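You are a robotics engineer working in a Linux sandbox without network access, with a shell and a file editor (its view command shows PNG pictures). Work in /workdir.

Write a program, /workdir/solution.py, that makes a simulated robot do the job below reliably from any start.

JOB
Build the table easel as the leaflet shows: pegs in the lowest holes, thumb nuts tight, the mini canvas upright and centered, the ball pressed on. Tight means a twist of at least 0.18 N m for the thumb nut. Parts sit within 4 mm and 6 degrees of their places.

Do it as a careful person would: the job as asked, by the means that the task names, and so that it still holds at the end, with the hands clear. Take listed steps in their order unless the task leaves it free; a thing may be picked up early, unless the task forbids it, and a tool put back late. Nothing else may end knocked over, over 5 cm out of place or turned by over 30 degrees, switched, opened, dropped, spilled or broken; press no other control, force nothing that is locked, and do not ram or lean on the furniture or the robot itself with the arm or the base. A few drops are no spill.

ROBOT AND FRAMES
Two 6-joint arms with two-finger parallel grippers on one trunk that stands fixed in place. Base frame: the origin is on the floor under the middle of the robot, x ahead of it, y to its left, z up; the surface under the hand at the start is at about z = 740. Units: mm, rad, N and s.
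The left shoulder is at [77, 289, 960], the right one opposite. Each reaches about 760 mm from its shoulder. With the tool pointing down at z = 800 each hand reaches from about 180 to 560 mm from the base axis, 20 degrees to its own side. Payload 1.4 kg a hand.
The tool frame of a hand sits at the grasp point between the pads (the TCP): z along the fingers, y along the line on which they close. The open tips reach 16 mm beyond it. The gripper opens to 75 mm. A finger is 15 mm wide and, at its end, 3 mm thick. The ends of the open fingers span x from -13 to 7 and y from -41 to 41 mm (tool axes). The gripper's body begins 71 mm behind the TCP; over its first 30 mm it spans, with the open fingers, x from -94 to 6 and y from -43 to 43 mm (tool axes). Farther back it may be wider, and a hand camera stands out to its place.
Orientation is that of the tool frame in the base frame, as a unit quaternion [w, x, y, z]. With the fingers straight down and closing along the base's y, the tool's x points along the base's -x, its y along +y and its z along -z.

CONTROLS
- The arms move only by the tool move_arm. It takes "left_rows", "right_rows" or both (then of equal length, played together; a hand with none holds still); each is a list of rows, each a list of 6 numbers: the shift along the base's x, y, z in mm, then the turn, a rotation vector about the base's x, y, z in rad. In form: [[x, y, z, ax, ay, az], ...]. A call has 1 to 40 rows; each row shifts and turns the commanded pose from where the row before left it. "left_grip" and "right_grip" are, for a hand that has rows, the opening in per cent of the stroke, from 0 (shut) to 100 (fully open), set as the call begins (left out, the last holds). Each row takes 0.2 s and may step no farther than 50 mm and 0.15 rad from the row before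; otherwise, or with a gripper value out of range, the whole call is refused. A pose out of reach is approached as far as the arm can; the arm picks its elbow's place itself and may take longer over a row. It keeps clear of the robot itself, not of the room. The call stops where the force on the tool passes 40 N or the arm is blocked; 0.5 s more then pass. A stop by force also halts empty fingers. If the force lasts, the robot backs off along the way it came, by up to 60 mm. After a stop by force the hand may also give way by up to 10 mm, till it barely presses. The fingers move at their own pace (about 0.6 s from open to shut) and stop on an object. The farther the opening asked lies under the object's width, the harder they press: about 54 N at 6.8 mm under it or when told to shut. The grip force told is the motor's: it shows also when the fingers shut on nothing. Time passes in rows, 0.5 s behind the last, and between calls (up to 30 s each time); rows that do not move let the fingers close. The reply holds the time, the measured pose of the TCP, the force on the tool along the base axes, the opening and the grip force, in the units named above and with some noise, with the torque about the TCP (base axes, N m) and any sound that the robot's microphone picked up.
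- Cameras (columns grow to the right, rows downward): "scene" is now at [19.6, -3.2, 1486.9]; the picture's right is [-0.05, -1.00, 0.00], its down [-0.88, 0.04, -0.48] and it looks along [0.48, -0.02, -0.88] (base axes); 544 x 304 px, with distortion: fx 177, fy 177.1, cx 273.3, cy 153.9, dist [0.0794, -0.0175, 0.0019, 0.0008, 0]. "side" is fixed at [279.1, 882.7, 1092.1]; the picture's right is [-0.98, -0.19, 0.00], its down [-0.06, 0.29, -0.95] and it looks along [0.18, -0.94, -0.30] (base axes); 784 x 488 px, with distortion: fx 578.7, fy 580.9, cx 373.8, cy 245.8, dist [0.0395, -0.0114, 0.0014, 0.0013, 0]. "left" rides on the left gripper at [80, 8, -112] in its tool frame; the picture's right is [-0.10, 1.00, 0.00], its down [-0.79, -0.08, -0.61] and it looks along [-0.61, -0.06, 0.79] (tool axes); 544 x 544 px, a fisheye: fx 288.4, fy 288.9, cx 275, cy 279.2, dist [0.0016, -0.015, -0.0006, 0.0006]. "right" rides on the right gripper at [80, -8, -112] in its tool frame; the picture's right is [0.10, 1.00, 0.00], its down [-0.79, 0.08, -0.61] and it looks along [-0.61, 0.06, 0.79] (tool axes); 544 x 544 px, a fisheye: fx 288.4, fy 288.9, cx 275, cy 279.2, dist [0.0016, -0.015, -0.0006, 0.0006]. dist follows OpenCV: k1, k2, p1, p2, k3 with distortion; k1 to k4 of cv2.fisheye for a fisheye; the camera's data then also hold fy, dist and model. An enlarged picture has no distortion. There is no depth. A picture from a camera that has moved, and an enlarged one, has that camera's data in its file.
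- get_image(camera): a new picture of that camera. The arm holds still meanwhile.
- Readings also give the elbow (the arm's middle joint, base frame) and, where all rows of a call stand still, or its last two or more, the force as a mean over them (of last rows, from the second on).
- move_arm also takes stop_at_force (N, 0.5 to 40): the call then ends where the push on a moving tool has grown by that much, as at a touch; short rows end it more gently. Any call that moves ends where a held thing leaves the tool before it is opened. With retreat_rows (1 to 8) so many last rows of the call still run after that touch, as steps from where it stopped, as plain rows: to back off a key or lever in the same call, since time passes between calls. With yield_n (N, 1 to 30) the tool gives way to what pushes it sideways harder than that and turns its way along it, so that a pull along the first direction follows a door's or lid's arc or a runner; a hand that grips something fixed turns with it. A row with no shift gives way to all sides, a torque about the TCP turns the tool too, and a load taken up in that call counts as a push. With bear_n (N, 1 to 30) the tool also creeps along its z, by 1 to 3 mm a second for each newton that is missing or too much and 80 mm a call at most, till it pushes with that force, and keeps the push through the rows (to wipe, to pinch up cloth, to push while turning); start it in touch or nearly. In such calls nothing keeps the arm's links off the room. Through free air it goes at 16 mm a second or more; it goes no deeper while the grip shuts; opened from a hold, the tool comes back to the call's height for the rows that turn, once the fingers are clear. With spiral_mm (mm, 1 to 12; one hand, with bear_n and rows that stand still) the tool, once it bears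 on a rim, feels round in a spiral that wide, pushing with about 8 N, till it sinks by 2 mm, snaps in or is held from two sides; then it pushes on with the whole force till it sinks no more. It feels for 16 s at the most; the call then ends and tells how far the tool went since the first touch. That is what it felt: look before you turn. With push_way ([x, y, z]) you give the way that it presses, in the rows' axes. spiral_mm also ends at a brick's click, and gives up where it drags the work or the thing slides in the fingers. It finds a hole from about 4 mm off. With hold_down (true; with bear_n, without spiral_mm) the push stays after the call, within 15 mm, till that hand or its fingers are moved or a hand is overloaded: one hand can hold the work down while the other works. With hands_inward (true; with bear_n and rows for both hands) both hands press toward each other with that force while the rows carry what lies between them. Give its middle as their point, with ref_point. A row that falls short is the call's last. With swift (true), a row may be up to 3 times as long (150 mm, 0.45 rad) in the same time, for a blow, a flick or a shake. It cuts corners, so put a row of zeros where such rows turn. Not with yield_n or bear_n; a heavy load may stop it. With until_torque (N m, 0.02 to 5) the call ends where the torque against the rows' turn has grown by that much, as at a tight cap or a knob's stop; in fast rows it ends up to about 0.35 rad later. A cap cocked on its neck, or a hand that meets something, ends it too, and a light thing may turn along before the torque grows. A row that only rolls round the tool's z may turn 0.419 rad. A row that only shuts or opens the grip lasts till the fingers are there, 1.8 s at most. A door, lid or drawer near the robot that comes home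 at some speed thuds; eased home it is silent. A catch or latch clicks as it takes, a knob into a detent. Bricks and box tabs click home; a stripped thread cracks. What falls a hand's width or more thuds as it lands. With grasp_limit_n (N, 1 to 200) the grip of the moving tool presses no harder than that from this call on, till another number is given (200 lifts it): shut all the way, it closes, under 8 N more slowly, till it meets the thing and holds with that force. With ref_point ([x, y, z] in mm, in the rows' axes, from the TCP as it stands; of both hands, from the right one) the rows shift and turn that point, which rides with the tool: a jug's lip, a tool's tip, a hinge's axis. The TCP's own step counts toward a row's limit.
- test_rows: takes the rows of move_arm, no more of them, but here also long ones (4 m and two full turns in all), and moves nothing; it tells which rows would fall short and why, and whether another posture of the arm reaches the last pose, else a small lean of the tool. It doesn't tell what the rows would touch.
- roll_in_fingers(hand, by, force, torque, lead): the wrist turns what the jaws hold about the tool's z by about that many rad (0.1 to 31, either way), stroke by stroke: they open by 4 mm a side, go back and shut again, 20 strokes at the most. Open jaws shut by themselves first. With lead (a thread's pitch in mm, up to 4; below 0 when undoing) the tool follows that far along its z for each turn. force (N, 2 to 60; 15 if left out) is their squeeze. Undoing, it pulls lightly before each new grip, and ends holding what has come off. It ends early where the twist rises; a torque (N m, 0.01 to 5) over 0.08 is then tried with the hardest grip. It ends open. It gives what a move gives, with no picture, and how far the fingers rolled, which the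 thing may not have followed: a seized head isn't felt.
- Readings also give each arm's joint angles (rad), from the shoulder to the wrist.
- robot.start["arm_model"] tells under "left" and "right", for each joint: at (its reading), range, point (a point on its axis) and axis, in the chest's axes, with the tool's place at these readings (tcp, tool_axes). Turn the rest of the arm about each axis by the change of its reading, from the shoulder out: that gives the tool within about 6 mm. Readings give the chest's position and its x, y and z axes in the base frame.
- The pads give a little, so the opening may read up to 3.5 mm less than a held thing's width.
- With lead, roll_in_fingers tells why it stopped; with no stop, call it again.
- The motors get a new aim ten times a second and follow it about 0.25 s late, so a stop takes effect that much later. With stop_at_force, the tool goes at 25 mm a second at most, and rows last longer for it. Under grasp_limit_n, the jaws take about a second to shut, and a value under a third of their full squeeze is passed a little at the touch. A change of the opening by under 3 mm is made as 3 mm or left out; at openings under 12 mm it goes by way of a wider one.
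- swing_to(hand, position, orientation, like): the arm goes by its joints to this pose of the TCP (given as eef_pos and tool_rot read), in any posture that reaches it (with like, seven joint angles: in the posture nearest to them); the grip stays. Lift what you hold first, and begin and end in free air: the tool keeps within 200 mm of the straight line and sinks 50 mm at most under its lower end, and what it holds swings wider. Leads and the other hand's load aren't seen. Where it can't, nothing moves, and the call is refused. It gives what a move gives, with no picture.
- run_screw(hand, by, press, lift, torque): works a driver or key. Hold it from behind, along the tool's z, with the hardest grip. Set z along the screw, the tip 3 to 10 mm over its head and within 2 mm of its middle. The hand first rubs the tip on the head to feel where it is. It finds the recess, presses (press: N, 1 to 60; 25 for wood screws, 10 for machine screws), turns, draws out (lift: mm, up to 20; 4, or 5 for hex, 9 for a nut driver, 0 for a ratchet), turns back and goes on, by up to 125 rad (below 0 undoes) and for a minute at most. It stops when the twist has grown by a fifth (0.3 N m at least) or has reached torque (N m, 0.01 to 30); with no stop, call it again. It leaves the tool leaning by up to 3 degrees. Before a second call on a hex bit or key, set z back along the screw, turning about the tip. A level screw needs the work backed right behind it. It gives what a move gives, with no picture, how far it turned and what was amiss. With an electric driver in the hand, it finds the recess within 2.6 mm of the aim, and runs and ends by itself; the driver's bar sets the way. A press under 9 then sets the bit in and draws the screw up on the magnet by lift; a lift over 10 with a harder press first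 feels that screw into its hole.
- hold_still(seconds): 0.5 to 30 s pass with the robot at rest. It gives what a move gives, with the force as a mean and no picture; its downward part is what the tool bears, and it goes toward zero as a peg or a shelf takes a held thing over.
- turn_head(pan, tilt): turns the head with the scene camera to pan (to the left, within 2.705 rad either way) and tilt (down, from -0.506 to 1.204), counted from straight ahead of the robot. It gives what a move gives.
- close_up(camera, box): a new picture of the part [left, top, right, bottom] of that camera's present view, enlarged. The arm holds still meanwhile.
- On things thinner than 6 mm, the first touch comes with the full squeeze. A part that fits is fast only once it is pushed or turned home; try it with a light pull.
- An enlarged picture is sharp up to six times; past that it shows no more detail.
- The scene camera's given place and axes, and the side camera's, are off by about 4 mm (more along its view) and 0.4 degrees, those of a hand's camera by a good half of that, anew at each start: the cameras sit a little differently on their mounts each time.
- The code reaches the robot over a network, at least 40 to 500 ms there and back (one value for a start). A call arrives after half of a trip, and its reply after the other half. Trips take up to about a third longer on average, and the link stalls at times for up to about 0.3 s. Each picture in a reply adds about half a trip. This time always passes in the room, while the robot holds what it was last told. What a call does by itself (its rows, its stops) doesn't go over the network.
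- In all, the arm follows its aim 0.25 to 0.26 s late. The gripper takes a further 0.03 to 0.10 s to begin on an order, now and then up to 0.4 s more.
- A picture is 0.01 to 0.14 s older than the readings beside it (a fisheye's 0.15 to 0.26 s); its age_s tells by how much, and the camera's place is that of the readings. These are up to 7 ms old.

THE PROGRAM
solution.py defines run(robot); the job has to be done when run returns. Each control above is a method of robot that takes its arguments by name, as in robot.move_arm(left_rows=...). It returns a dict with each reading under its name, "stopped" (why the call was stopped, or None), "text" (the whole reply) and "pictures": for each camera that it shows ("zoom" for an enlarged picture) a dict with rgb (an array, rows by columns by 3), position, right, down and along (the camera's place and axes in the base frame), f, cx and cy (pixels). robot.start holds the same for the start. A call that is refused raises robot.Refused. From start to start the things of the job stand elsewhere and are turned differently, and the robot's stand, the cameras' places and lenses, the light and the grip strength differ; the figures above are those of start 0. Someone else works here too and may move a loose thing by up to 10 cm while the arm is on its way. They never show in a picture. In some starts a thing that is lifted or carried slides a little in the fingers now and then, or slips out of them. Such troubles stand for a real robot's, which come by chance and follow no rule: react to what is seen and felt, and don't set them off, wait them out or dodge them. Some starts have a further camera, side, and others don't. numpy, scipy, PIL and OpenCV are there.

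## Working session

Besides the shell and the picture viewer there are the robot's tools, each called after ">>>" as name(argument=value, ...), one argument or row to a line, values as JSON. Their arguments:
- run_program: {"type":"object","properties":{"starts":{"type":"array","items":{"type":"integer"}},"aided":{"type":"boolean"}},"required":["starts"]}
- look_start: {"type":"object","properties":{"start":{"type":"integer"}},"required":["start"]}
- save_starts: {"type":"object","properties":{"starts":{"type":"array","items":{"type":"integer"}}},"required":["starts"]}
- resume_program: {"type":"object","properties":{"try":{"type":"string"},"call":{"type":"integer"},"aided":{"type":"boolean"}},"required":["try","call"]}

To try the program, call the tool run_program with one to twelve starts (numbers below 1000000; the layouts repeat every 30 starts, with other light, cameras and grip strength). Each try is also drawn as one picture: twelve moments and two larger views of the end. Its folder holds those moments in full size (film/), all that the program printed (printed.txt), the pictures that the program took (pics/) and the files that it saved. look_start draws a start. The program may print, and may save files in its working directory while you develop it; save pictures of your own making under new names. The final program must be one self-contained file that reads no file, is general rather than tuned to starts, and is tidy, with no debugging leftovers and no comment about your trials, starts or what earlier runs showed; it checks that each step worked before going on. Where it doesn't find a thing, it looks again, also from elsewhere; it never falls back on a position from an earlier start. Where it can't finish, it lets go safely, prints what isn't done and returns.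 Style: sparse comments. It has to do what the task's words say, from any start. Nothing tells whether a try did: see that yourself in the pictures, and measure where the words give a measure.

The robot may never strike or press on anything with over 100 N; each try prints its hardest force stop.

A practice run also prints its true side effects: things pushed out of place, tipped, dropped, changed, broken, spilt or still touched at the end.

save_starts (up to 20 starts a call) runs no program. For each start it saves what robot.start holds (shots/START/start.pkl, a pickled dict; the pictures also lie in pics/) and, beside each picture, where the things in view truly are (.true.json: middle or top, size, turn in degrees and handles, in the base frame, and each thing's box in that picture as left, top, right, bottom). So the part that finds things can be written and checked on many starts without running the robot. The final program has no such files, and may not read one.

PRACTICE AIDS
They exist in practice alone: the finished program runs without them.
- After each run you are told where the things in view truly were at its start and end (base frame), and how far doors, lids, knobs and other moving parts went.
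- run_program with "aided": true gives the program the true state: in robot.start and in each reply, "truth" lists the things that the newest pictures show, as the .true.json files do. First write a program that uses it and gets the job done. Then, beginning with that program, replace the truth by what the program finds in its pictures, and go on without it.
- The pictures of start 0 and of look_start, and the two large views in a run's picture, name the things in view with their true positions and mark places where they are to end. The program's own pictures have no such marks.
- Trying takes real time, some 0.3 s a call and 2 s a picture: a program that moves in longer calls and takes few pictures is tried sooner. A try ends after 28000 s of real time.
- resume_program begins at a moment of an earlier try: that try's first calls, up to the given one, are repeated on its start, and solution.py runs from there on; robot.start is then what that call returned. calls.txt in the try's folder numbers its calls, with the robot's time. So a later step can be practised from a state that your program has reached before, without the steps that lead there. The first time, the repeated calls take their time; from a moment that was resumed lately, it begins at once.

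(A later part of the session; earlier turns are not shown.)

>>> run_program(
  starts=[3006,3009,3010,3011,3012,3013,3014,3015,3016,3017,3018,3019],
  aided=false,
)

```text
start 3006: the program ran to its end; ended at 1893 s after 908 calls; force stops 0; side effects: none; picture: runs/092_start3006/film.png
truly, at the start (base frame, mm): easel base middle [547.0, 183.0, 764.0], turned 2.0 degrees; easel upright middle [468.0, 400.0, 748.0], turned 5.0 degrees; ledge peg middle [367.0, 24.0, 747.0], turned 24.0 degrees; easel upright middle [515.0, 436.0, 748.0], turned 0.0 degrees; ledge peg middle [493.0, -357.0, 747.0], turned -157.0 degrees; canvas ledge middle [523.0, 4.0, 750.0], turned -1.0 degrees; cross rail middle [538.0, -120.0, 748.0], turned -6.0 degrees; easel mast middle [397.0, 387.0, 746.0], turned -3.0 degrees; mini canvas middle [614.0, 456.0, 821.0], turned -71.0 degrees; canvas clamp middle [665.0, -205.0, 753.0], turned -130.0 degrees; thumb nut middle [589.0, -60.0, 747.0], turned 115.0 degrees; thumb nut middle [684.0, -13.0, 747.0], turned -173.0 degrees; mast ball middle [358.0, -62.0, 751.0], turned 40.0 degrees; wine charm box middle [430.0, -640.0, 753.0], turned -82.0 degrees; peg holder middle [410.0, -200.0, 755.0], turned -90.0 degrees; varnish jar middle [430.0, -740.0, 760.0], turned -90.0 degrees
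truly, at the end (base frame, mm): easel base middle [464.0, 73.0, 764.0], turned 42.0 degrees; easel upright middle [424.0, 21.0, 848.0], turned 42.0 degrees; ledge peg middle [432.0, 12.0, 803.0], turned 48.0 degrees; easel upright middle [520.0, 108.0, 848.0], turned 42.0 degrees; ledge peg middle [528.0, 99.0, 803.0], turned 47.0 degrees; canvas ledge middle [485.0, 51.0, 821.0], turned 42.0 degrees; cross rail middle [463.0, 74.0, 916.0], turned 42.0 degrees; easel mast middle [466.0, 71.0, 887.0], turned 42.0 degrees; mini canvas middle [481.0, 53.0, 898.0], turned 43.0 degrees; canvas clamp middle [463.0, 74.0, 976.0], turned 42.0 degrees; thumb nut middle [414.0, 32.0, 930.0], turned 70.0 degrees; thumb nut middle [510.0, 120.0, 930.0], turned 13.0 degrees; mast ball middle [450.0, 89.0, 1014.0], turned 119.0 degrees; wine charm box middle [430.0, -640.0, 753.0], turned -82.0 degrees; varnish jar middle [430.0, -740.0, 760.0], turned -90.0 degrees; peg holder middle [410.0, -200.0, 755.0], turned -90.0 degrees
While fitting the nut: the nut isn't where it was. Trying again.
The canvas doesn't sit right yet. Working it home.
The canvas holder has shifted. Pushing it back.
The easel is built.

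start 3009: the program ran to its end; ended at 1923 s after 807 calls; force stops 0; side effects: none; picture: runs/092_start3009/film.png
truly, at the start (base frame, mm): easel base middle [402.0, 237.0, 764.0], turned -124.0 degrees; easel upright middle [498.0, 482.0, 748.0], turned -1.0 degrees; ledge peg middle [312.0, -65.0, 747.0], turned 113.0 degrees; easel upright middle [407.0, 483.0, 748.0], turned 9.0 degrees; ledge peg middle [618.0, -172.0, 747.0], turned -94.0 degrees; canvas ledge middle [430.0, 24.0, 750.0], turned -167.0 degrees; cross rail middle [435.0, -72.0, 748.0], turned 178.0 degrees; easel mast middle [329.0, 561.0, 746.0], turned 1.0 degrees; mini canvas middle [678.0, 510.0, 821.0], turned -118.0 degrees; canvas clamp middle [363.0, -250.0, 753.0], turned -109.0 degrees; thumb nut middle [630.0, 191.0, 747.0], turned -11.0 degrees; thumb nut middle [650.0, -69.0, 747.0], turned -12.0 degrees; mast ball middle [645.0, 244.0, 751.0], turned 34.0 degrees; wine charm box middle [380.0, -590.0, 753.0], turned -82.0 degrees; peg holder middle [360.0, -150.0, 755.0], turned -90.0 degrees; varnish jar middle [380.0, -690.0, 760.0], turned -90.0 degrees
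truly, at the end (base frame, mm): easel base middle [410.0, 194.0, 764.0], turned -165.0 degrees; easel upright middle [345.0, 187.0, 848.0], turned 14.0 degrees; ledge peg middle [467.0, 233.0, 803.0], turned -176.0 degrees; easel upright middle [470.0, 222.0, 848.0], turned 14.0 degrees; ledge peg middle [341.0, 200.0, 803.0], turned -172.0 degrees; canvas ledge middle [401.0, 222.0, 821.0], turned -165.0 degrees; cross rail middle [410.0, 192.0, 916.0], turned -164.0 degrees; easel mast middle [409.0, 197.0, 887.0], turned 16.0 degrees; mini canvas middle [402.0, 220.0, 898.0], turned -165.0 degrees; canvas clamp middle [411.0, 194.0, 976.0], turned -165.0 degrees; thumb nut middle [474.0, 207.0, 931.0], turned -8.0 degrees; thumb nut middle [349.0, 173.0, 931.0], turned -21.0 degrees; mast ball middle [415.0, 174.0, 1015.0], turned 62.0 degrees; wine charm box middle [380.0, -590.0, 753.0], turned -82.0 degrees; varnish jar middle [380.0, -690.0, 760.0], turned -90.0 degrees; brush box middle [490.0, -630.0, 751.0], turned -92.0 degrees
While fitting the mast: the mast isn't where it was. Trying again.
The easel is built.

start 3010: the program ran to its end; ended at 1664 s after 767 calls; force stops 0; side effects: none; picture: runs/092_start3010/film.png
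truly, at the start (base frame, mm): easel base middle [433.0, 93.0, 764.0], turned 96.0 degrees; easel upright middle [342.0, 312.0, 748.0], turned -6.0 degrees; ledge peg middle [339.0, -432.0, 747.0], turned 65.0 degrees; easel upright middle [430.0, 380.0, 748.0], turned -10.0 degrees; ledge peg middle [605.0, -144.0, 747.0], turned 116.0 degrees; canvas ledge middle [435.0, -95.0, 750.0], turned -175.0 degrees; cross rail middle [415.0, -196.0, 748.0], turned 20.0 degrees; easel mast middle [270.0, 386.0, 746.0], turned 4.0 degrees; mini canvas middle [537.0, 400.0, 821.0], turned -73.0 degrees; canvas clamp middle [590.0, -251.0, 753.0], turned -103.0 degrees; thumb nut middle [257.0, 41.0, 747.0], turned 44.0 degrees; thumb nut middle [437.0, -277.0, 747.0], turned 96.0 degrees; mast ball middle [276.0, -135.0, 751.0], turned -45.0 degrees; peg holder middle [310.0, -300.0, 755.0], turned -90.0 degrees; canvas holder middle [538.0, 400.0, 755.0], turned -73.0 degrees
truly, at the end (base frame, mm): easel base middle [340.0, 46.0, 764.0], turned 179.0 degrees; easel upright middle [405.0, 55.0, 848.0], turned -2.0 degrees; ledge peg middle [406.0, 68.0, 803.0], turned 172.0 degrees; easel upright middle [275.0, 58.0, 848.0], turned -3.0 degrees; ledge peg middle [276.0, 71.0, 803.0], turned 172.0 degrees; canvas ledge middle [341.0, 76.0, 821.0], turned 179.0 degrees; cross rail middle [340.0, 44.0, 916.0], turned -1.0 degrees; easel mast middle [340.0, 49.0, 887.0], turned -1.0 degrees; mini canvas middle [340.0, 71.0, 898.0], turned 179.0 degrees; canvas clamp middle [340.0, 45.0, 976.0], turned 179.0 degrees; thumb nut middle [275.0, 43.0, 931.0], turned 4.0 degrees; thumb nut middle [405.0, 40.0, 931.0], turned 159.0 degrees; mast ball middle [339.0, 24.0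, 1014.0], turned -76.0 degrees; peg holder middle [310.0, -300.0, 755.0], turned -90.0 degrees; wine charm box middle [330.0, -740.0, 753.0], turned -82.0 degrees; canvas holder middle [533.0, 400.0, 755.0], turned -72.0 degrees
While fitting the upright: the upright lies the other way round. Trying again.
The canvas holder has shifted. Pushing it back.
The easel is built.

start 3011: the program ran to its end; ended at 2089 s after 894 calls; force stops 0; side effects: none; picture: runs/092_start3011/film.png
truly, at the start (base frame, mm): easel base middle [438.0, 226.0, 764.0], turned 170.0 degrees; easel upright middle [313.0, 470.0, 748.0], turned 5.0 degrees; ledge peg middle [394.0, -135.0, 747.0], turned -50.0 degrees; easel upright middle [434.0, 480.0, 748.0], turned 1.0 degrees; ledge peg middle [294.0, -24.0, 747.0], turned 115.0 degrees; canvas ledge middle [500.0, -259.0, 750.0], turned 97.0 degrees; cross rail middle [411.0, -17.0, 748.0], turned -122.0 degrees; easel mast middle [231.0, 456.0, 746.0], turned -5.0 degrees; mini canvas middle [508.0, 489.0, 821.0], turned -91.0 degrees; canvas clamp middle [370.0, -265.0, 753.0], turned -46.0 degrees; thumb nut middle [510.0, 75.0, 747.0], turned -35.0 degrees; thumb nut middle [528.0, 1.0, 747.0], turned -12.0 degrees; mast ball middle [260.0, -276.0, 751.0], turned -13.0 degrees; peg holder middle [260.0, -200.0, 755.0], turned -90.0 degrees
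truly, at the end (base frame, mm): easel base middle [340.0, 11.0, 764.0], turned 166.0 degrees; easel upright middle [406.0, 6.0, 848.0], turned -14.0 degrees; ledge peg middle [282.0, 48.0, 803.0], turned 163.0 degrees; easel upright middle [279.0, 37.0, 848.0], turned -15.0 degrees; ledge peg middle [408.0, 18.0, 803.0], turned 143.0 degrees; canvas ledge middle [348.0, 40.0, 821.0], turned 166.0 degrees; cross rail middle [339.0, 9.0, 916.0], turned 167.0 degrees; easel mast middle [340.0, 14.0, 887.0], turned -14.0 degrees; mini canvas middle [347.0, 36.0, 898.0], turned 166.0 degrees; canvas clamp middle [340.0, 10.0, 976.0], turned 166.0 degrees; thumb nut middle [402.0, -9.0, 930.0], turned 3.0 degrees; thumb nut middle [276.0, 22.0, 931.0], turned 29.0 degrees; mast ball middle [335.0, -10.0, 1014.0], turned -83.0 degrees; wine charm box middle [280.0, -640.0, 753.0], turned -82.0 degrees; brush box middle [390.0, -680.0, 751.0], turned -92.0 degrees; canvas holder middle [509.0, 489.0, 755.0], turned -91.0 degrees
The easel is built.

start 3012: the program ran to its end; ended at 1923 s after 805 calls; force stops 0; side effects: none; picture: runs/092_start3012/film.png
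truly, at the start (base frame, mm): easel base middle [377.0, 220.0, 764.0], turned 46.0 degrees; easel upright middle [402.0, 545.0, 748.0], turned 0.0 degrees; ledge peg middle [547.0, -42.0, 747.0], turned -144.0 degrees; easel upright middle [335.0, 497.0, 748.0], turned -10.0 degrees; ledge peg middle [556.0, 23.0, 747.0], turned 123.0 degrees; canvas ledge middle [332.0, 21.0, 750.0], turned -8.0 degrees; cross rail middle [363.0, -65.0, 748.0], turned 3.0 degrees; easel mast middle [244.0, 558.0, 746.0], turned 5.0 degrees; mini canvas middle [591.0, 535.0, 821.0], turned -82.0 degrees; canvas clamp middle [427.0, -247.0, 753.0], turned -10.0 degrees; thumb nut middle [404.0, -172.0, 747.0], turned 134.0 degrees; thumb nut middle [276.0, -236.0, 747.0], turned 165.0 degrees; mast ball middle [564.0, 209.0, 751.0], turned 98.0 degrees; wine charm box middle [280.0, -590.0, 753.0], turned -82.0 degrees; peg holder middle [260.0, -150.0, 755.0], turned -90.0 degrees; brush box middle [390.0, -630.0, 751.0], turned -92.0 degrees
truly, at the end (base frame, mm): easel base middle [348.0, 26.0, 764.0], turned 164.0 degrees; easel upright middle [413.0, 19.0, 848.0], turned -17.0 degrees; ledge peg middle [417.0, 31.0, 803.0], turned 159.0 degrees; easel upright middle [288.0, 55.0, 848.0], turned -18.0 degrees; ledge peg middle [292.0, 66.0, 803.0], turned 160.0 degrees; canvas ledge middle [357.0, 55.0, 821.0], turned 164.0 degrees; cross rail middle [347.0, 25.0, 916.0], turned -16.0 degrees; easel mast middle [348.0, 29.0, 887.0], turned -16.0 degrees; mini canvas middle [355.0, 52.0, 898.0], turned 164.0 degrees; canvas clamp middle [348.0, 26.0, 976.0], turned 164.0 degrees; thumb nut middle [284.0, 41.0, 931.0], turned 153.0 degrees; thumb nut middle [409.0,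 5.0, 931.0], turned 51.0 degrees; mast ball middle [342.0, 6.0, 1015.0], turned 27.0 degrees; wine charm box middle [280.0, -590.0, 753.0], turned -82.0 degrees; brush box middle [390.0, -630.0, 751.0], turned -92.0 degrees; varnish jar middle [280.0, -690.0, 760.0], turned -90.0 degrees
While fitting the ledge: the ledge isn't where it was. Trying again.
The canvas holder has shifted. Pushing it back.
The easel is built.

start 3013: the program ran to its end; ended at 1665 s after 755 calls; force stops 0; side effects: none; picture: runs/092_start3013/film.png
truly, at the start (base frame, mm): easel base middle [476.0, 112.0, 764.0], turned -170.0 degrees; easel upright middle [533.0, 412.0, 748.0], turned 17.0 degrees; ledge peg middle [685.0, -170.0, 747.0], turned -130.0 degrees; easel upright middle [467.0, 340.0, 748.0], turned -4.0 degrees; ledge peg middle [508.0, -366.0, 747.0], turned 38.0 degrees; canvas ledge middle [401.0, -102.0, 750.0], turned 170.0 degrees; cross rail middle [415.0, -211.0, 748.0], turned -4.0 degrees; easel mast middle [320.0, 405.0, 746.0], turned -1.0 degrees; mini canvas middle [709.0, 358.0, 821.0], turned -102.0 degrees; canvas clamp middle [464.0, -453.0, 753.0], turned 108.0 degrees; thumb nut middle [707.0, -331.0, 747.0], turned -30.0 degrees; thumb nut middle [587.0, -151.0, 747.0], turned -22.0 degrees; mast ball middle [460.0, -290.0, 751.0], turned -18.0 degrees; peg holder middle [360.0, -300.0, 755.0], turned -90.0 degrees
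truly, at the end (base frame, mm): easel base middle [385.0, 64.0, 764.0], turned 178.0 degrees; easel upright middle [450.0, 73.0, 848.0], turned -3.0 degrees; ledge peg middle [320.0, 89.0, 803.0], turned 179.0 degrees; easel upright middle [320.0, 77.0, 848.0], turned -3.0 degrees; ledge peg middle [451.0, 85.0, 803.0], turned 172.0 degrees; canvas ledge middle [386.0, 94.0, 821.0], turned 178.0 degrees; cross rail middle [385.0, 63.0, 916.0], turned -1.0 degrees; easel mast middle [384.0, 68.0, 887.0], turned -2.0 degrees; mini canvas middle [386.0, 91.0, 898.0], turned 178.0 degrees; canvas clamp middle [385.0, 65.0, 976.0], turned 178.0 degrees; thumb nut middle [319.0, 62.0, 931.0], turned -21.0 degrees; thumb nut middle [450.0, 58.0, 931.0], turned -67.0 degrees; mast ball middle [384.0, 45.0, 1015.0], turned 20.0 degrees; peg holder middle [360.0, -300.0, 755.0], turned -90.0 degrees; wine charm box middle [380.0, -740.0, 753.0], turned -82.0 degrees
The canvas holder has shifted. Pushing it back.
The easel is built.

start 3014: the program ran to its end; ended at 1679 s after 803 calls; force stops 0; side effects: none; picture: runs/092_start3014/film.png
truly, at the start (base frame, mm): easel base middle [485.0, 133.0, 764.0], turned -7.0 degrees; easel upright middle [360.0, 394.0, 748.0], turned -13.0 degrees; ledge peg middle [353.0, -443.0, 747.0], turned 66.0 degrees; easel upright middle [413.0, 347.0, 748.0], turned 1.0 degrees; ledge peg middle [377.0, -371.0, 747.0], turned -136.0 degrees; canvas ledge middle [496.0, -55.0, 750.0], turned -176.0 degrees; cross rail middle [337.0, -167.0, 748.0], turned -21.0 degrees; easel mast middle [282.0, 288.0, 746.0], turned 9.0 degrees; mini canvas middle [550.0, 408.0, 821.0], turned -115.0 degrees;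 canvas clamp middle [478.0, -299.0, 753.0], turned 30.0 degrees; thumb nut middle [554.0, -356.0, 747.0], turned 65.0 degrees; thumb nut middle [387.0, -301.0, 747.0], turned 143.0 degrees; mast ball middle [517.0, -177.0, 751.0], turned -44.0 degrees; peg holder middle [310.0, -300.0, 755.0], turned -90.0 degrees
truly, at the end (base frame, mm): easel base middle [358.0, -9.0, 764.0], turned 162.0 degrees; easel upright middle [300.0, 23.0, 848.0], turned -20.0 degrees; ledge peg middle [427.0, -7.0, 803.0], turned 156.0 degrees; easel upright middle [423.0, -18.0, 848.0], turned -18.0 degrees; ledge peg middle [304.0, 34.0, 803.0], turned 165.0 degrees; canvas ledge middle [368.0, 20.0, 821.0], turned 162.0 degrees; cross rail middle [358.0, -10.0, 916.0], turned -18.0 degrees; easel mast middle [360.0, -6.0, 887.0], turned -18.0 degrees; mini canvas middle [367.0, 16.0, 898.0], turned 161.0 degrees; canvas clamp middle [359.0, -9.0, 976.0], turned 162.0 degrees; thumb nut middle [296.0, 9.0, 931.0], turned -80.0 degrees; thumb nut middle [419.0, -32.0, 931.0], turned -72.0 degrees; mast ball middle [352.0, -28.0, 1015.0], turned -70.0 degrees; peg holder middle [310.0, -300.0, 755.0], turned -90.0 degrees; wine charm box middle [330.0, -740.0, 753.0], turned -82.0 degrees; canvas holder middle [551.0, 408.0, 755.0], turned -115.0 degrees
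The easel is built.

start 3015: the program ran to its end; ended at 2347 s after 947 calls; force stops 0; side effects: none; picture: runs/092_start3015/film.png
truly, at the start (base frame, mm): easel base middle [370.0, 235.0, 764.0], turned -169.0 degrees; easel upright middle [374.0, 481.0, 748.0], turned -4.0 degrees; ledge peg middle [528.0, 34.0, 747.0], turned 144.0 degrees; easel upright middle [454.0, 516.0, 748.0], turned 14.0 degrees; ledge peg middle [544.0, -110.0, 747.0], turned -32.0 degrees; canvas ledge middle [379.0, 32.0, 750.0], turned 11.0 degrees; cross rail middle [559.0, -227.0, 748.0], turned -113.0 degrees; easel mast middle [286.0, 540.0, 746.0], turned -13.0 degrees; mini canvas middle [577.0, 428.0, 821.0], turned -109.0 degrees; canvas clamp middle [582.0, 138.0, 753.0], turned 82.0 degrees; thumb nut middle [359.0, -73.0, 747.0], turned -97.0 degrees; thumb nut middle [242.0, -177.0, 747.0], turned 7.0 degrees; mast ball middle [325.0, -234.0, 751.0], turned 103.0 degrees; peg holder middle [310.0, -150.0, 755.0], turned -90.0 degrees; canvas holder middle [578.0, 428.0, 755.0], turned -109.0 degrees
truly, at the end (base frame, mm): easel base middle [356.0, 64.0, 764.0], turned 165.0 degrees; easel upright middle [296.0, 92.0, 848.0], turned -17.0 degrees; ledge peg middle [425.0, 69.0, 803.0], turned 161.0 degrees; easel upright middle [422.0, 58.0, 848.0], turned -17.0 degrees; ledge peg middle [299.0, 104.0, 803.0], turned 168.0 degrees; canvas ledge middle [364.0, 93.0, 821.0], turned 165.0 degrees; cross rail middle [356.0, 63.0, 916.0], turned 165.0 degrees; easel mast middle [357.0, 68.0, 887.0], turned -15.0 degrees; mini canvas middle [364.0, 90.0, 898.0], turned 165.0 degrees; canvas clamp middle [356.0, 65.0, 976.0],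 turned 165.0 degrees; thumb nut middle [418.0, 43.0, 931.0], turned -152.0 degrees; thumb nut middle [292.0, 78.0, 931.0], turned -107.0 degrees; mast ball middle [403.0, 14.0, 752.0], turned -28.0 degrees; wine charm box middle [330.0, -590.0, 753.0], turned -82.0 degrees; varnish jar middle [330.0, -690.0, 760.0], turned -90.0 degrees; brush box middle [440.0, -630.0, 751.0], turned -92.0 degrees
While taking bearings: the right hand's camera doesn't find the parts where the head saw them. Trying again.
While fitting the ball: the right arm was stopped: stopped in row 22 (right hand): the held thing left the tool; the commanded pose is now the measured one. Trying again.
While fitting the ball: the ball can't be moved. Trying again.
While fitting the ball: the ball can't be moved. Trying again.
While fitting the ball: the ball can't be moved. Trying again.
While fitting the ball: the ball can't be moved. Trying again.
While fitting the ball: the ball can't be moved. Trying again.
While fitting the ball: the ball can't be moved. Trying again.
While fitting the ball: the ball can't be moved. Trying again.
While fitting the ball: the ball can't be moved. Trying again.
While fitting the ball: the ball can't be moved. Trying again.
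While fitting the ball: the ball can't be moved. Trying again.
Stopped while fitting the ball: the ball can't be moved.
Not done: fitting the ball.

start 3016: the program ran to its end; ended at 2003 s after 780 calls; force stops 0; side effects: none; picture: runs/092_start3016/film.png
truly, at the start (base frame, mm): easel base middle [504.0, 202.0, 764.0], turned -98.0 degrees; easel upright middle [376.0, 467.0, 748.0], turned -5.0 degrees; ledge peg middle [681.0, -245.0, 747.0], turned -162.0 degrees; easel upright middle [457.0, 422.0, 748.0], turned 8.0 degrees; ledge peg middle [368.0, -107.0, 747.0], turned -74.0 degrees; canvas ledge middle [452.0, 26.0, 750.0], turned -4.0 degrees; cross rail middle [518.0, -75.0, 748.0], turned 23.0 degrees; easel mast middle [317.0, 487.0, 746.0], turned 2.0 degrees; mini canvas middle [685.0, 443.0, 821.0], turned -89.0 degrees; canvas clamp middle [664.0, -65.0, 753.0], turned -167.0 degrees; thumb nut middle [422.0, -313.0, 747.0], turned -100.0 degrees; thumb nut middle [645.0, 136.0, 747.0], turned 107.0 degrees; mast ball middle [449.0, -218.0, 751.0], turned -66.0 degrees; wine charm box middle [380.0, -640.0, 753.0], turned -82.0 degrees; peg holder middle [360.0, -200.0, 755.0], turned -90.0 degrees; varnish jar middle [380.0, -740.0, 760.0], turned -90.0 degrees
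truly, at the end (base frame, mm): easel base middle [393.0, 78.0, 764.0], turned 179.0 degrees; easel upright middle [328.0, 90.0, 848.0], turned -2.0 degrees; ledge peg middle [328.0, 103.0, 803.0], turned -177.0 degrees; easel upright middle [458.0, 89.0, 848.0], turned -3.0 degrees; ledge peg middle [458.0, 101.0, 803.0], turned 171.0 degrees; canvas ledge middle [393.0, 109.0, 821.0], turned 179.0 degrees; cross rail middle [393.0, 78.0, 916.0], turned -1.0 degrees; easel mast middle [393.0, 82.0, 887.0], turned -1.0 degrees; mini canvas middle [393.0, 105.0, 898.0], turned 179.0 degrees; canvas clamp middle [393.0, 79.0, 976.0], turned 179.0 degrees; thumb nut middle [457.0, 74.0, 931.0], turned -118.0 degrees; thumb nut middle [328.0, 76.0, 931.0], turned 123.0 degrees; mast ball middle [393.0, 59.0, 1015.0], turned -26.0 degrees; wine charm box middle [380.0, -640.0, 753.0], turned -82.0 degrees; varnish jar middle [380.0, -740.0, 760.0], turned -90.0 degrees; peg holder middle [360.0, -200.0, 755.0], turned -90.0 degrees
While fitting the peg: the peg isn't where it was. Trying again.
The canvas holder has shifted. Pushing it back.
The easel is built.

start 3017: the program ran to its end; ended at 2199 s after 1032 calls; force stops 0; side effects: none; picture: runs/092_start3017/film.png
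truly, at the start (base frame, mm): easel base middle [442.0, 79.0, 764.0], turned 174.0 degrees; easel upright middle [370.0, 305.0, 748.0], turned 3.0 degrees; ledge peg middle [334.0, -237.0, 747.0], turned 32.0 degrees; easel upright middle [489.0, 337.0, 748.0], turned -6.0 degrees; ledge peg middle [264.0, -238.0, 747.0], turned -79.0 degrees; canvas ledge middle [424.0, -142.0, 750.0], turned 3.0 degrees; cross rail middle [504.0, -234.0, 748.0], turned -5.0 degrees; easel mast middle [280.0, 235.0, 746.0], turned -7.0 degrees; mini canvas middle [597.0, 306.0, 821.0], turned -87.0 degrees; canvas clamp middle [526.0, -423.0, 753.0], turned -173.0 degrees; thumb nut middle [591.0, -104.0, 747.0], turned -102.0 degrees; thumb nut middle [417.0, -54.0, 747.0], turned 104.0 degrees; mast ball middle [289.0, -33.0, 751.0], turned -128.0 degrees; peg holder middle [310.0, -350.0, 755.0], turned -90.0 degrees; canvas holder middle [598.0, 306.0, 755.0], turned -87.0 degrees; leaflet middle [746.0, -268.0, 873.0], turned -97.0 degrees
truly, at the end (base frame, mm): easel base middle [386.0, 68.0, 764.0], turned 46.0 degrees; easel upright middle [349.0, 13.0, 848.0], turned 45.0 degrees; ledge peg middle [357.0, 4.0, 803.0], turned 51.0 degrees; easel upright middle [439.0, 107.0, 848.0], turned 44.0 degrees; ledge peg middle [448.0, 98.0, 803.0], turned 49.0 degrees; canvas ledge middle [407.0, 46.0, 821.0], turned 46.0 degrees; cross rail middle [384.0, 69.0, 916.0], turned 46.0 degrees; easel mast middle [388.0, 66.0, 887.0], turned 46.0 degrees; mini canvas middle [405.0, 51.0, 898.0], turned 46.0 degrees; canvas clamp middle [386.0, 69.0, 976.0], turned 46.0 degrees; thumb nut middle [428.0, 117.0, 931.0], turned -84.0 degrees; thumb nut middle [338.0, 23.0,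 931.0], turned 172.0 degrees; mast ball middle [370.0, 83.0, 1014.0], turned -99.0 degrees; peg holder middle [310.0, -350.0, 755.0], turned -90.0 degrees
While fitting the upright: the left arm was stopped: stopped in row 7 (left hand): the held thing left the tool; the commanded pose is now the measured one. Trying again.
While fitting the ball: the ball doesn't go in. Trying again.
The canvas holder has shifted. Pushing it back.
The easel is built.

start 3018: the program ran to its end; ended at 1861 s after 870 calls; force stops 0; side effects: none; picture: runs/092_start3018/film.png
truly, at the start (base frame, mm): easel base middle [452.0, 204.0, 764.0], turned 26.0 degrees; easel upright middle [323.0, 496.0, 748.0], turned 6.0 degrees; ledge peg middle [538.0, -127.0, 747.0], turned 5.0 degrees; easel upright middle [427.0, 489.0, 748.0], turned -6.0 degrees; ledge peg middle [247.0, 133.0, 747.0], turned 156.0 degrees; canvas ledge middle [372.0, -12.0, 750.0], turned 1.0 degrees; cross rail middle [363.0, -102.0, 748.0], turned 16.0 degrees; easel mast middle [233.0, 516.0, 746.0], turned -14.0 degrees; mini canvas middle [586.0, 461.0, 821.0], turned -82.0 degrees; canvas clamp middle [341.0, -278.0, 753.0], turned -67.0 degrees; thumb nut middle [243.0, 53.0, 747.0], turned -99.0 degrees; thumb nut middle [490.0, -217.0, 747.0], turned -91.0 degrees; mast ball middle [326.0, -175.0, 751.0], turned 82.0 degrees; peg holder middle [260.0, -200.0, 755.0], turned -90.0 degrees; canvas holder middle [587.0, 462.0, 755.0], turned -82.0 degrees; leaflet middle [701.0, 29.0, 873.0], turned -91.0 degrees
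truly, at the end (base frame, mm): easel base middle [375.0, 72.0, 764.0], turned 90.0 degrees; easel upright middle [386.0, 7.0, 848.0], turned 88.0 degrees; ledge peg middle [398.0, 7.0, 803.0], turned 93.0 degrees; easel upright middle [386.0, 137.0, 848.0], turned 88.0 degrees; ledge peg middle [398.0, 137.0, 803.0], turned 67.0 degrees; canvas ledge middle [405.0, 72.0, 821.0], turned 90.0 degrees; cross rail middle [374.0, 72.0, 916.0], turned 91.0 degrees; easel mast middle [378.0, 72.0, 887.0], turned 91.0 degrees; mini canvas middle [401.0, 71.0, 898.0], turned 90.0 degrees; canvas clamp middle [375.0, 72.0, 976.0], turned 91.0 degrees; thumb nut middle [371.0, 137.0, 931.0], turned -21.0 degrees; thumb nut middle [371.0, 7.0, 931.0], turned 179.0 degrees; mast ball middle [355.0, 72.0, 1015.0], turned 1.0 degrees; wine charm box middle [280.0, -640.0, 753.0], turned -82.0 degrees; brush box middle [390.0, -680.0, 751.0], turned -92.0 degrees; varnish jar middle [280.0, -740.0, 760.0], turned -90.0 degrees
The rail doesn't sit right yet. Working it home.
The canvas holder has shifted. Pushing it back.
The easel is built.

start 3019: the program ran to its end; ended at 2021 s after 799 calls; force stops 0; side effects: none; picture: runs/092_start3019/film.png
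truly, at the start (base frame, mm): easel base middle [454.0, 150.0, 764.0], turned -3.0 degrees; easel upright middle [367.0, 386.0, 748.0], turned 5.0 degrees; ledge peg middle [310.0, 7.0, 747.0], turned -16.0 degrees; easel upright middle [412.0, 395.0, 748.0], turned -2.0 degrees; ledge peg middle [414.0, -367.0, 747.0], turned -104.0 degrees; canvas ledge middle [516.0, -19.0, 750.0], turned 7.0 degrees; cross rail middle [389.0, -139.0, 748.0], turned -3.0 degrees; easel mast middle [296.0, 443.0, 746.0], turned -3.0 degrees; mini canvas middle [534.0, 419.0, 821.0], turned -121.0 degrees; canvas clamp middle [420.0, -301.0, 753.0], turned 165.0 degrees; thumb nut middle [338.0, -47.0, 747.0], turned 156.0 degrees; thumb nut middle [506.0, -241.0, 747.0], turned -18.0 degrees; mast ball middle [278.0, -60.0, 751.0], turned -42.0 degrees; peg holder middle [310.0, -250.0, 755.0], turned -90.0 degrees; canvas holder middle [534.0, 418.0, 755.0], turned -121.0 degrees
truly, at the end (base frame, mm): easel base middle [336.0, 127.0, 764.0], turned -179.0 degrees; easel upright middle [401.0, 139.0, 848.0], turned -1.0 degrees; ledge peg middle [401.0, 152.0, 803.0], turned 175.0 degrees; easel upright middle [271.0, 137.0, 848.0], turned -1.0 degrees; ledge peg middle [272.0, 150.0, 803.0], turned -4.0 degrees; canvas ledge middle [336.0, 157.0, 821.0], turned -179.0 degrees; cross rail middle [337.0, 127.0, 916.0], turned 1.0 degrees; easel mast middle [336.0, 131.0, 887.0], turned 1.0 degrees; mini canvas middle [337.0, 155.0, 898.0], turned -179.0 degrees; canvas clamp middle [336.0, 129.0, 976.0], turned -179.0 degrees; thumb nut middle [401.0, 124.0, 931.0], turned 27.0 degrees; thumb nut middle [272.0, 123.0, 931.0], turned 47.0 degrees; mast ball middle [336.0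, 108.0, 1015.0], turned 72.0 degrees; wine charm box middle [330.0, -690.0, 753.0], turned -82.0 degrees; peg holder middle [310.0, -250.0, 755.0], turned -90.0 degrees; canvas holder middle [534.0, 418.0, 755.0], turned -121.0 degrees
While fitting the peg: the peg isn't where it was. Trying again.
The easel is built.
```

```bash
cd /workdir && cat > tmp/e092.txt <<'E'
3006: easel base [464,73,764] 42; easel upright [424,21,848] 42; ledge peg [432,12,803] 0; easel upright [520,108,848] 42; ledge peg [528,99,803] 0; canvas ledge [485,51,821] 42; cross rail [463,74,916] 42; easel mast [466,71,887] 42; mini canvas [481,53,898] 43; canvas clamp [463,74,976] 42; thumb nut [414,32,930] 0; thumb nut [510,120,930] 0; mast ball [450,89,1014] 0
3009: easel base [410,194,764] -165; easel upright [345,187,848] 14; ledge peg [467,233,803] 0; easel upright [470,222,848] 14; ledge peg [341,200,803] 0; canvas ledge [401,222,821] -165; cross rail [410,192,916] -164; easel mast [409,197,887] 16; mini canvas [402,220,898] -165; canvas clamp [411,194,976] -165; thumb nut [474,207,931] 0; thumb nut [349,173,931] 0; mast ball [415,174,1015] 0
3010: easel base [340,46,764] 179; easel upright [405,55,848] -2; ledge peg [406,68,803] 0; easel upright [275,58,848] -3; ledge peg [276,71,803] 0; canvas ledge [341,76,821] 179; cross rail [340,44,916] -1; easel mast [340,49,887] -1; mini canvas [340,71,898] 179; canvas clamp [340,45,976] 179; thumb nut [275,43,931] 0; thumb nut [405,40,931] 0; mast ball [339,24,1014] 0
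3011: easel base [340,11,764] 166; easel upright [406,6,848] -14; ledge peg [282,48,803] 0; easel upright [279,37,848] -15; ledge peg [408,18,803] 0; canvas ledge [348,40,821] 166; cross rail [339,9,916] 167; easel mast [340,14,887] -14; mini canvas [347,36,898] 166; canvas clamp [340,10,976] 166; thumb nut [402,-9,930] 0; thumb nut [276,22,931] 0; mast ball [335,-10,1014] 0
3012: easel base [348,26,764] 164; easel upright [413,19,848] -17; ledge peg [417,31,803] 0; easel upright [288,55,848] -18; ledge peg [292,66,803] 0; canvas ledge [357,55,821] 164; cross rail [347,25,916] -16; easel mast [348,29,887] -16; mini canvas [355,52,898] 164; canvas clamp [348,26,976] 164; thumb nut [284,41,931] 0; thumb nut [409,5,931] 0; mast ball [342,6,1015] 0
3013: easel base [385,64,764] 178; easel upright [450,73,848] -3; ledge peg [320,89,803] 0; easel upright [320,77,848] -3; ledge peg [451,85,803] 0; canvas ledge [386,94,821] 178; cross rail [385,63,916] -1; easel mast [384,68,887] -2; mini canvas [386,91,898] 178; canvas clamp [385,65,976] 178; thumb nut [319,62,931] 0; thumb nut [450,58,931] 0; mast ball [384,45,1015] 0
3014: easel base [358,-9,764] 162; easel upright [300,23,848] -20; ledge peg [427,-7,803] 0; easel upright [423,-18,848] -18; ledge peg [304,34,803] 0; canvas ledge [368,20,821] 162; cross rail [358,-10,916] -18; easel mast [360,-6,887] -18; mini canvas [367,16,898] 161; canvas clamp [359,-9,976] 162; thumb nut [296,9,931] 0; thumb nut [419,-32,931] 0; mast ball [352,-28,1015] 0
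3016: easel base [393,78,764] 179; easel upright [328,90,848] -2; ledge peg [328,103,803] 0; easel upright [458,89,848] -3; ledge peg [458,101,803] 0; canvas ledge [393,109,821] 179; cross rail [393,78,916] -1; easel mast [393,82,887] -1; mini canvas [393,105,898] 179; canvas clamp [393,79,976] 179; thumb nut [457,74,931] 0; thumb nut [328,76,931] 0; mast ball [393,59,1015] 0
3017: easel base [386,68,764] 46; easel upright [349,13,848] 45; ledge peg [357,4,803] 0; easel upright [439,107,848] 44; ledge peg [448,98,803] 0; canvas ledge [407,46,821] 46; cross rail [384,69,916] 46; easel mast [388,66,887] 46; mini canvas [405,51,898] 46; canvas clamp [386,69,976] 46; thumb nut [428,117,931] 0; thumb nut [338,23,931] 0; mast ball [370,83,1014] 0
3018: easel base [375,72,764] 90; easel upright [386,7,848] 88; ledge peg [398,7,803] 0; easel upright [386,137,848] 88; ledge peg [398,137,803] 0; canvas ledge [405,72,821] 90; cross rail [374,72,916] 91; easel mast [378,72,887] 91; mini canvas [401,71,898] 90; canvas clamp [375,72,976] 91; thumb nut [371,137,931] 0; thumb nut [371,7,931] 0; mast ball [355,72,1015] 0
3019: easel base [336,127,764] -179; easel upright [401,139,848] -1; ledge peg [401,152,803] 0; easel upright [271,137,848] -1; ledge peg [272,150,803] 0; canvas ledge [336,157,821] -179; cross rail [337,127,916] 1; easel mast [336,131,887] 1; mini canvas [337,155,898] -179; canvas clamp [336,129,976] -179; thumb nut [401,124,931] 0; thumb nut [272,123,931] 0; mast ball [336,108,1015] 0
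2010: easel base [368,23,764] 89; easel upright [380,88,848] 88; ledge peg [392,88,803] 0; easel upright [378,-42,848] 89; ledge peg [390,-42,803] 0; canvas ledge [398,23,821] 89; cross rail [366,23,916] -90; easel mast [371,24,887] 90; mini canvas [395,24,898] 89; canvas clamp [367,24,976] 89; thumb nut [365,88,931] 0; thumb nut [363,-41,931] 0; mast ball [347,24,1015] 0
2014: easel base [416,32,764] 158; easel upright [480,17,848] -23; ledge peg [486,30,803] 0; easel upright [360,67,848] -24; ledge peg [365,80,803] 0; canvas ledge [428,59,821] 158; cross rail [414,30,916] -22; easel mast [416,34,887] -22; mini canvas [425,56,898] 157; canvas clamp [415,30,976] 158; thumb nut [474,3,930] 0; thumb nut [354,53,931] 0; mast ball [407,11,1014] 0
2018: easel base [351,20,764] 164; easel upright [417,13,848] -16; ledge peg [421,25,803] 0; easel upright [292,49,848] -17; ledge peg [295,61,803] 0; canvas ledge [360,49,821] 164; cross rail [351,18,916] -16; easel mast [352,23,887] -16; mini canvas [359,44,898] 164; canvas clamp [351,19,976] 164; thumb nut [288,34,931] 0; thumb nut [413,-1,930] 0; mast ball [345,-1,1014] 0
E
python ends.py tmp/e092.txt; grep -h VERDICT runs/088_start*/log.txt | cut -c1-330; sed -n '/^def judge/,/^def /p' dev_head.py
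```

```text
3006 worst 4.0 | upri 0.6(0,-0,-0) upri 0.1(0,0,-0) peg 2.2(0,-2,-0) peg 1.8(-0,-2,-0) ledg 1.3(1,-0,-1) rail 1.3(-0,1,1) nut 0.4(0,0,-0) nut 1.4(1,1,0) mast 1.8(0,2,-0) canv 3.0(-1,3,-1) clam 3.8(-0,4,-1) ball 4.0(0,3,-2)
3009 worst 3.0 | upri 0.2(-0,0,-0) upri 1.5(-0,1,0) peg 1.2(-0,-1,-0) peg 1.9(0,-2,-0) ledg 1.8(1,1,-1) rail 1.8(1,1,1) nut 1.4(-0,1,1) nut 1.9(-1,1,1) mast 1.5(0,2,-0) canv 2.4(1,2,-2) clam 3.0(-1,2,-1) ball 2.9(0,3,-1)
3010 worst 4.6 | upri 1.4(0,1,0) upri 0.7(0,1,0) peg 1.6(-1,-1,-0) peg 2.2(-1,-2,-0) ledg 1.0(-0,0,-1) rail 1.8(-0,2,1) nut 2.1(-0,2,1) nut 1.5(-0,1,1) mast 1.7(0,2,-0) canv 3.9(0,4,-1) clam 3.4(-0,3,-1) ball 4.6(1,4,-2)
3011 worst 4.2 | upri 0.5(-0,0,0) upri 1.2(0,1,0) peg 1.7(1,-1,-0) peg 0.3(0,-0,-0) ledg 1.1(-1,0,-1) rail 2.0(0,2,1) nut 1.5(0,1,0) nut 2.1(-0,2,1) mast 1.9(1,2,-0) canv 3.2(-1,3,-1) clam 3.4(-0,3,-1) ball 4.2(-0,4,-2)
3012 worst 3.1 | upri 0.7(1,0,0) upri 0.7(1,0,0) peg 2.1(0,-2,-0) peg 1.3(-0,-1,-0) ledg 1.1(-1,-0,-1) rail 1.3(1,1,1) nut 1.1(1,0,1) nut 1.1(1,0,1) mast 2.0(1,2,-0) canv 2.4(0,2,-1) clam 2.6(-0,2,-1) ball 3.1(0,3,-1)
3013 worst 2.3 | upri 0.5(0,0,0) upri 0.9(0,1,0) peg 1.6(-0,-2,-0) peg 1.3(1,-1,-0) ledg 0.9(0,0,-1) rail 0.9(-0,1,1) nut 1.2(-0,1,1) nut 1.8(1,1,1) mast 1.4(1,1,-0) canv 2.3(-0,2,-1) clam 2.0(0,1,-2) ball 1.7(0,1,-1)
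3014 worst 2.8 | upri 0.4(0,0,-0) upri 1.0(0,-1,-0) peg 1.5(-0,-1,-0) peg 2.5(-0,-2,-1) ledg 1.2(-1,-0,-1) rail 0.9(-0,1,1) nut 0.9(-0,-0,1) nut 1.3(-0,-1,1) mast 1.6(-1,1,-0) canv 2.8(-1,2,-1) clam 2.6(-1,2,-2) ball 2.3(-0,2,-1)
3016 worst 2.5 | upri 0.6(0,-1,-0) upri 0.7(0,1,0) peg 2.5(0,-2,-1) peg 2.2(0,-2,-0) ledg 1.4(1,-1,-1) rail 0.7(0,-0,1) nut 1.3(1,-0,1) nut 0.9(-0,0,1) mast 0.7(0,1,-0) canv 2.4(0,2,-1) clam 2.0(0,1,-2) ball 1.7(-0,1,-1)
3017 worst 4.5 | upri 0.3(-0,-0,-0) upri 0.5(-0,1,0) peg 2.2(-1,-2,-0) peg 2.1(-0,-2,-0) ledg 1.5(-1,-0,-1) rail 2.0(-1,2,1) nut 1.2(-1,0,1) nut 1.4(-1,1,1) mast 1.8(-0,2,-0) canv 3.6(1,3,-1) clam 3.2(1,3,-1) ball 4.5(-0,4,-2)
3018 worst 3.2 | upri 0.6(-0,1,0) upri 0.6(-0,1,0) peg 1.3(-0,-1,-0) peg 1.3(0,-1,-0) ledg 0.9(-0,0,-1) rail 0.9(-0,1,1) nut 1.4(-0,1,1) nut 1.4(-0,1,1) mast 1.7(-0,2,-0) canv 3.2(-1,3,-1) clam 2.6(-0,2,-1) ball 2.3(-0,2,-1)
3019 worst 2.8 | upri 0.7(-0,1,0) upri 0.5(-0,0,0) peg 2.2(-0,-2,-0) peg 2.8(-1,-2,-1) ledg 1.0(-1,0,-1) rail 1.2(-1,-0,1) nut 1.5(0,1,1) nut 1.3(-1,-0,1) mast 0.7(-0,1,-0) canv 2.4(-1,1,-2) clam 1.8(-0,0,-2) ball 1.7(0,1,-1)
2010 worst 3.6 | upri 0.5(0,0,0) upri 0.7(0,1,0) peg 1.5(0,-1,-0) peg 1.2(0,-1,-0) ledg 1.0(1,0,-1) rail 1.8(-0,2,1) nut 1.6(1,1,1) nut 1.5(-0,1,1) mast 2.0(1,2,-0) canv 2.8(1,2,-1) clam 3.6(1,3,-1) ball 3.3(1,3,-1)
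2014 worst 5.3 | upri 1.5(0,1,0) upri 0.1(0,0,-0) peg 2.7(-1,-3,-1) peg 3.7(0,-4,-1) ledg 1.4(-1,1,-1) rail 2.6(1,2,1) nut 2.3(0,2,0) nut 1.2(0,1,1) mast 2.9(1,3,0) canv 3.4(1,3,-1) clam 4.5(0,4,-1) ball 5.3(0,5,-2)
2018 worst 4.4 | upri 0.4(-0,0,-0) upri 0.3(-0,-0,-0) peg 2.6(-1,-2,-1) peg 2.3(0,-2,-1) ledg 1.1(-1,-0,-1) rail 1.8(-1,1,1) nut 0.5(-0,0,-0) nut 1.4(-1,1,1) mast 1.5(-0,2,-0) canv 3.8(-1,3,-1) clam 3.4(-0,3,-1) ball 4.4(-0,4,-2)
VERDICT upright[0,1,0] upright[0,0,0] peg[0,-1,0] peg[0,-2,0] ledge[0,0,-1] rail[1,0,1] nut[1,1,1] nut[0,-1,1] mast[1,1,0] canvas[0,3,-1] clamp[1,3,-1] ball[0,3,-1]
VERDICT upright[0,-1,0] upright[-1,1,0] peg[-1,-2,-1] peg[-1,-1,0] ledge[0,0,-1] rail[0,0,1] nut[0,0,1] nut[-1,1,1] mast[0,1,0] canvas[-1,2,-1] clamp[0,0,-2] ball[0,1,-1]
VERDICT upright[0,0,0] upright[0,1,0] peg[0,-1,0] peg[-1,-1,0] ledge[0,0,-1] rail[0,1,1] nut[0,0,1] nut[0,1,1] mast[0,2,0] canvas[0,2,-1] clamp[-1,2,-2] ball[-1,1,-1]
VERDICT upright[0,1,0] upright[0,0,0] peg[0,0,0] peg[0,-2,-1] ledge[-1,0,-1] rail[0,1,1] nut[0,1,1] nut[-1,1,1] mast[0,2,0] canvas[0,2,-1] clamp[-1,1,-2] ball[-1,1,-1]
VERDICT upright[0,1,0] upright[0,1,0] peg[-1,-1,0] peg[-1,-1,0] ledge[0,0,-1] rail[0,1,1] nut[0,2,1] nut[0,1,1] mast[0,2,0] canvas[0,3,-1] clamp[0,2,-1] ball[1,2,-1]
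VERDICT upright[1,1,0] upright[1,1,0] peg[1,-2,0] peg[0,0,0] ledge[1,0,-1] rail[1,1,1] nut[1,1,0] nut[0,2,0] mast[1,2,0] canvas[0,3,-1] clamp[2,3,-1] ball[1,3,-1]
VERDICT upright[0,0,0] upright[-1,1,0] peg[0,-1,0] peg[0,0,0] ledge[-1,0,-1] rail[0,1,1] nut[0,0,1] nut[-1,2,1] mast[0,2,0] canvas[-1,3,-1] clamp[-1,3,-1] ball[-2,2,-1]
VERDICT upright[0,1,0] upright[0,1,0] peg[-1,-2,0] peg[0,0,0] ledge[0,0,-1] rail[1,1,1] nut[0,1,1] nut[0,1,1] mast[0,1,0] canvas[0,2,-1] clamp[0,2,-1] ball[-1,2,-1]
VERDICT upright[1,0,0] upright[0,1,0] peg[1,-1,0] peg[0,-1,0] ledge[0,0,-1] rail[1,1,1] nut[1,0,1] nut[0,1,1] mast[0,2,0] canvas[-1,3,-1] clamp[0,3,-1] ball[0,3,-1]
VERDICT upright[0,0,0] upright[0,0,0] peg[-1,-2,-1] peg[-1,-2,-1] ledge[-1,0,-1] rail[0,0,1] nut[0,0,1] nut[0,0,1] mast[0,1,0] canvas[-1,2,-2] clamp[0,1,-2] ball[0,1,-1]
def judge(b, n, fresh=False):
    if fresh and 'truth' in b.robot.start: b.robot.get_image(camera='scene')
    T = b.robot.known
    if 'easel base' not in T: return ''
    seat = SEATS[n]; t = T['easel base'][0]
    beam = truth_pose(t) @ BEAM
    want = apply(seat.poses[0], SHAPES[seat.kind].centre)
    c = [apply(inv(beam), t['centre']) - want for name, ts in T.items() if NAMES.get(name) == seat.kind for t in ts]
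    return f"{seat.kind}{np.round(min(c, key=norm), 0).astype(int).tolist()}".replace(' ', '') if c else seat.kind + '?'
```

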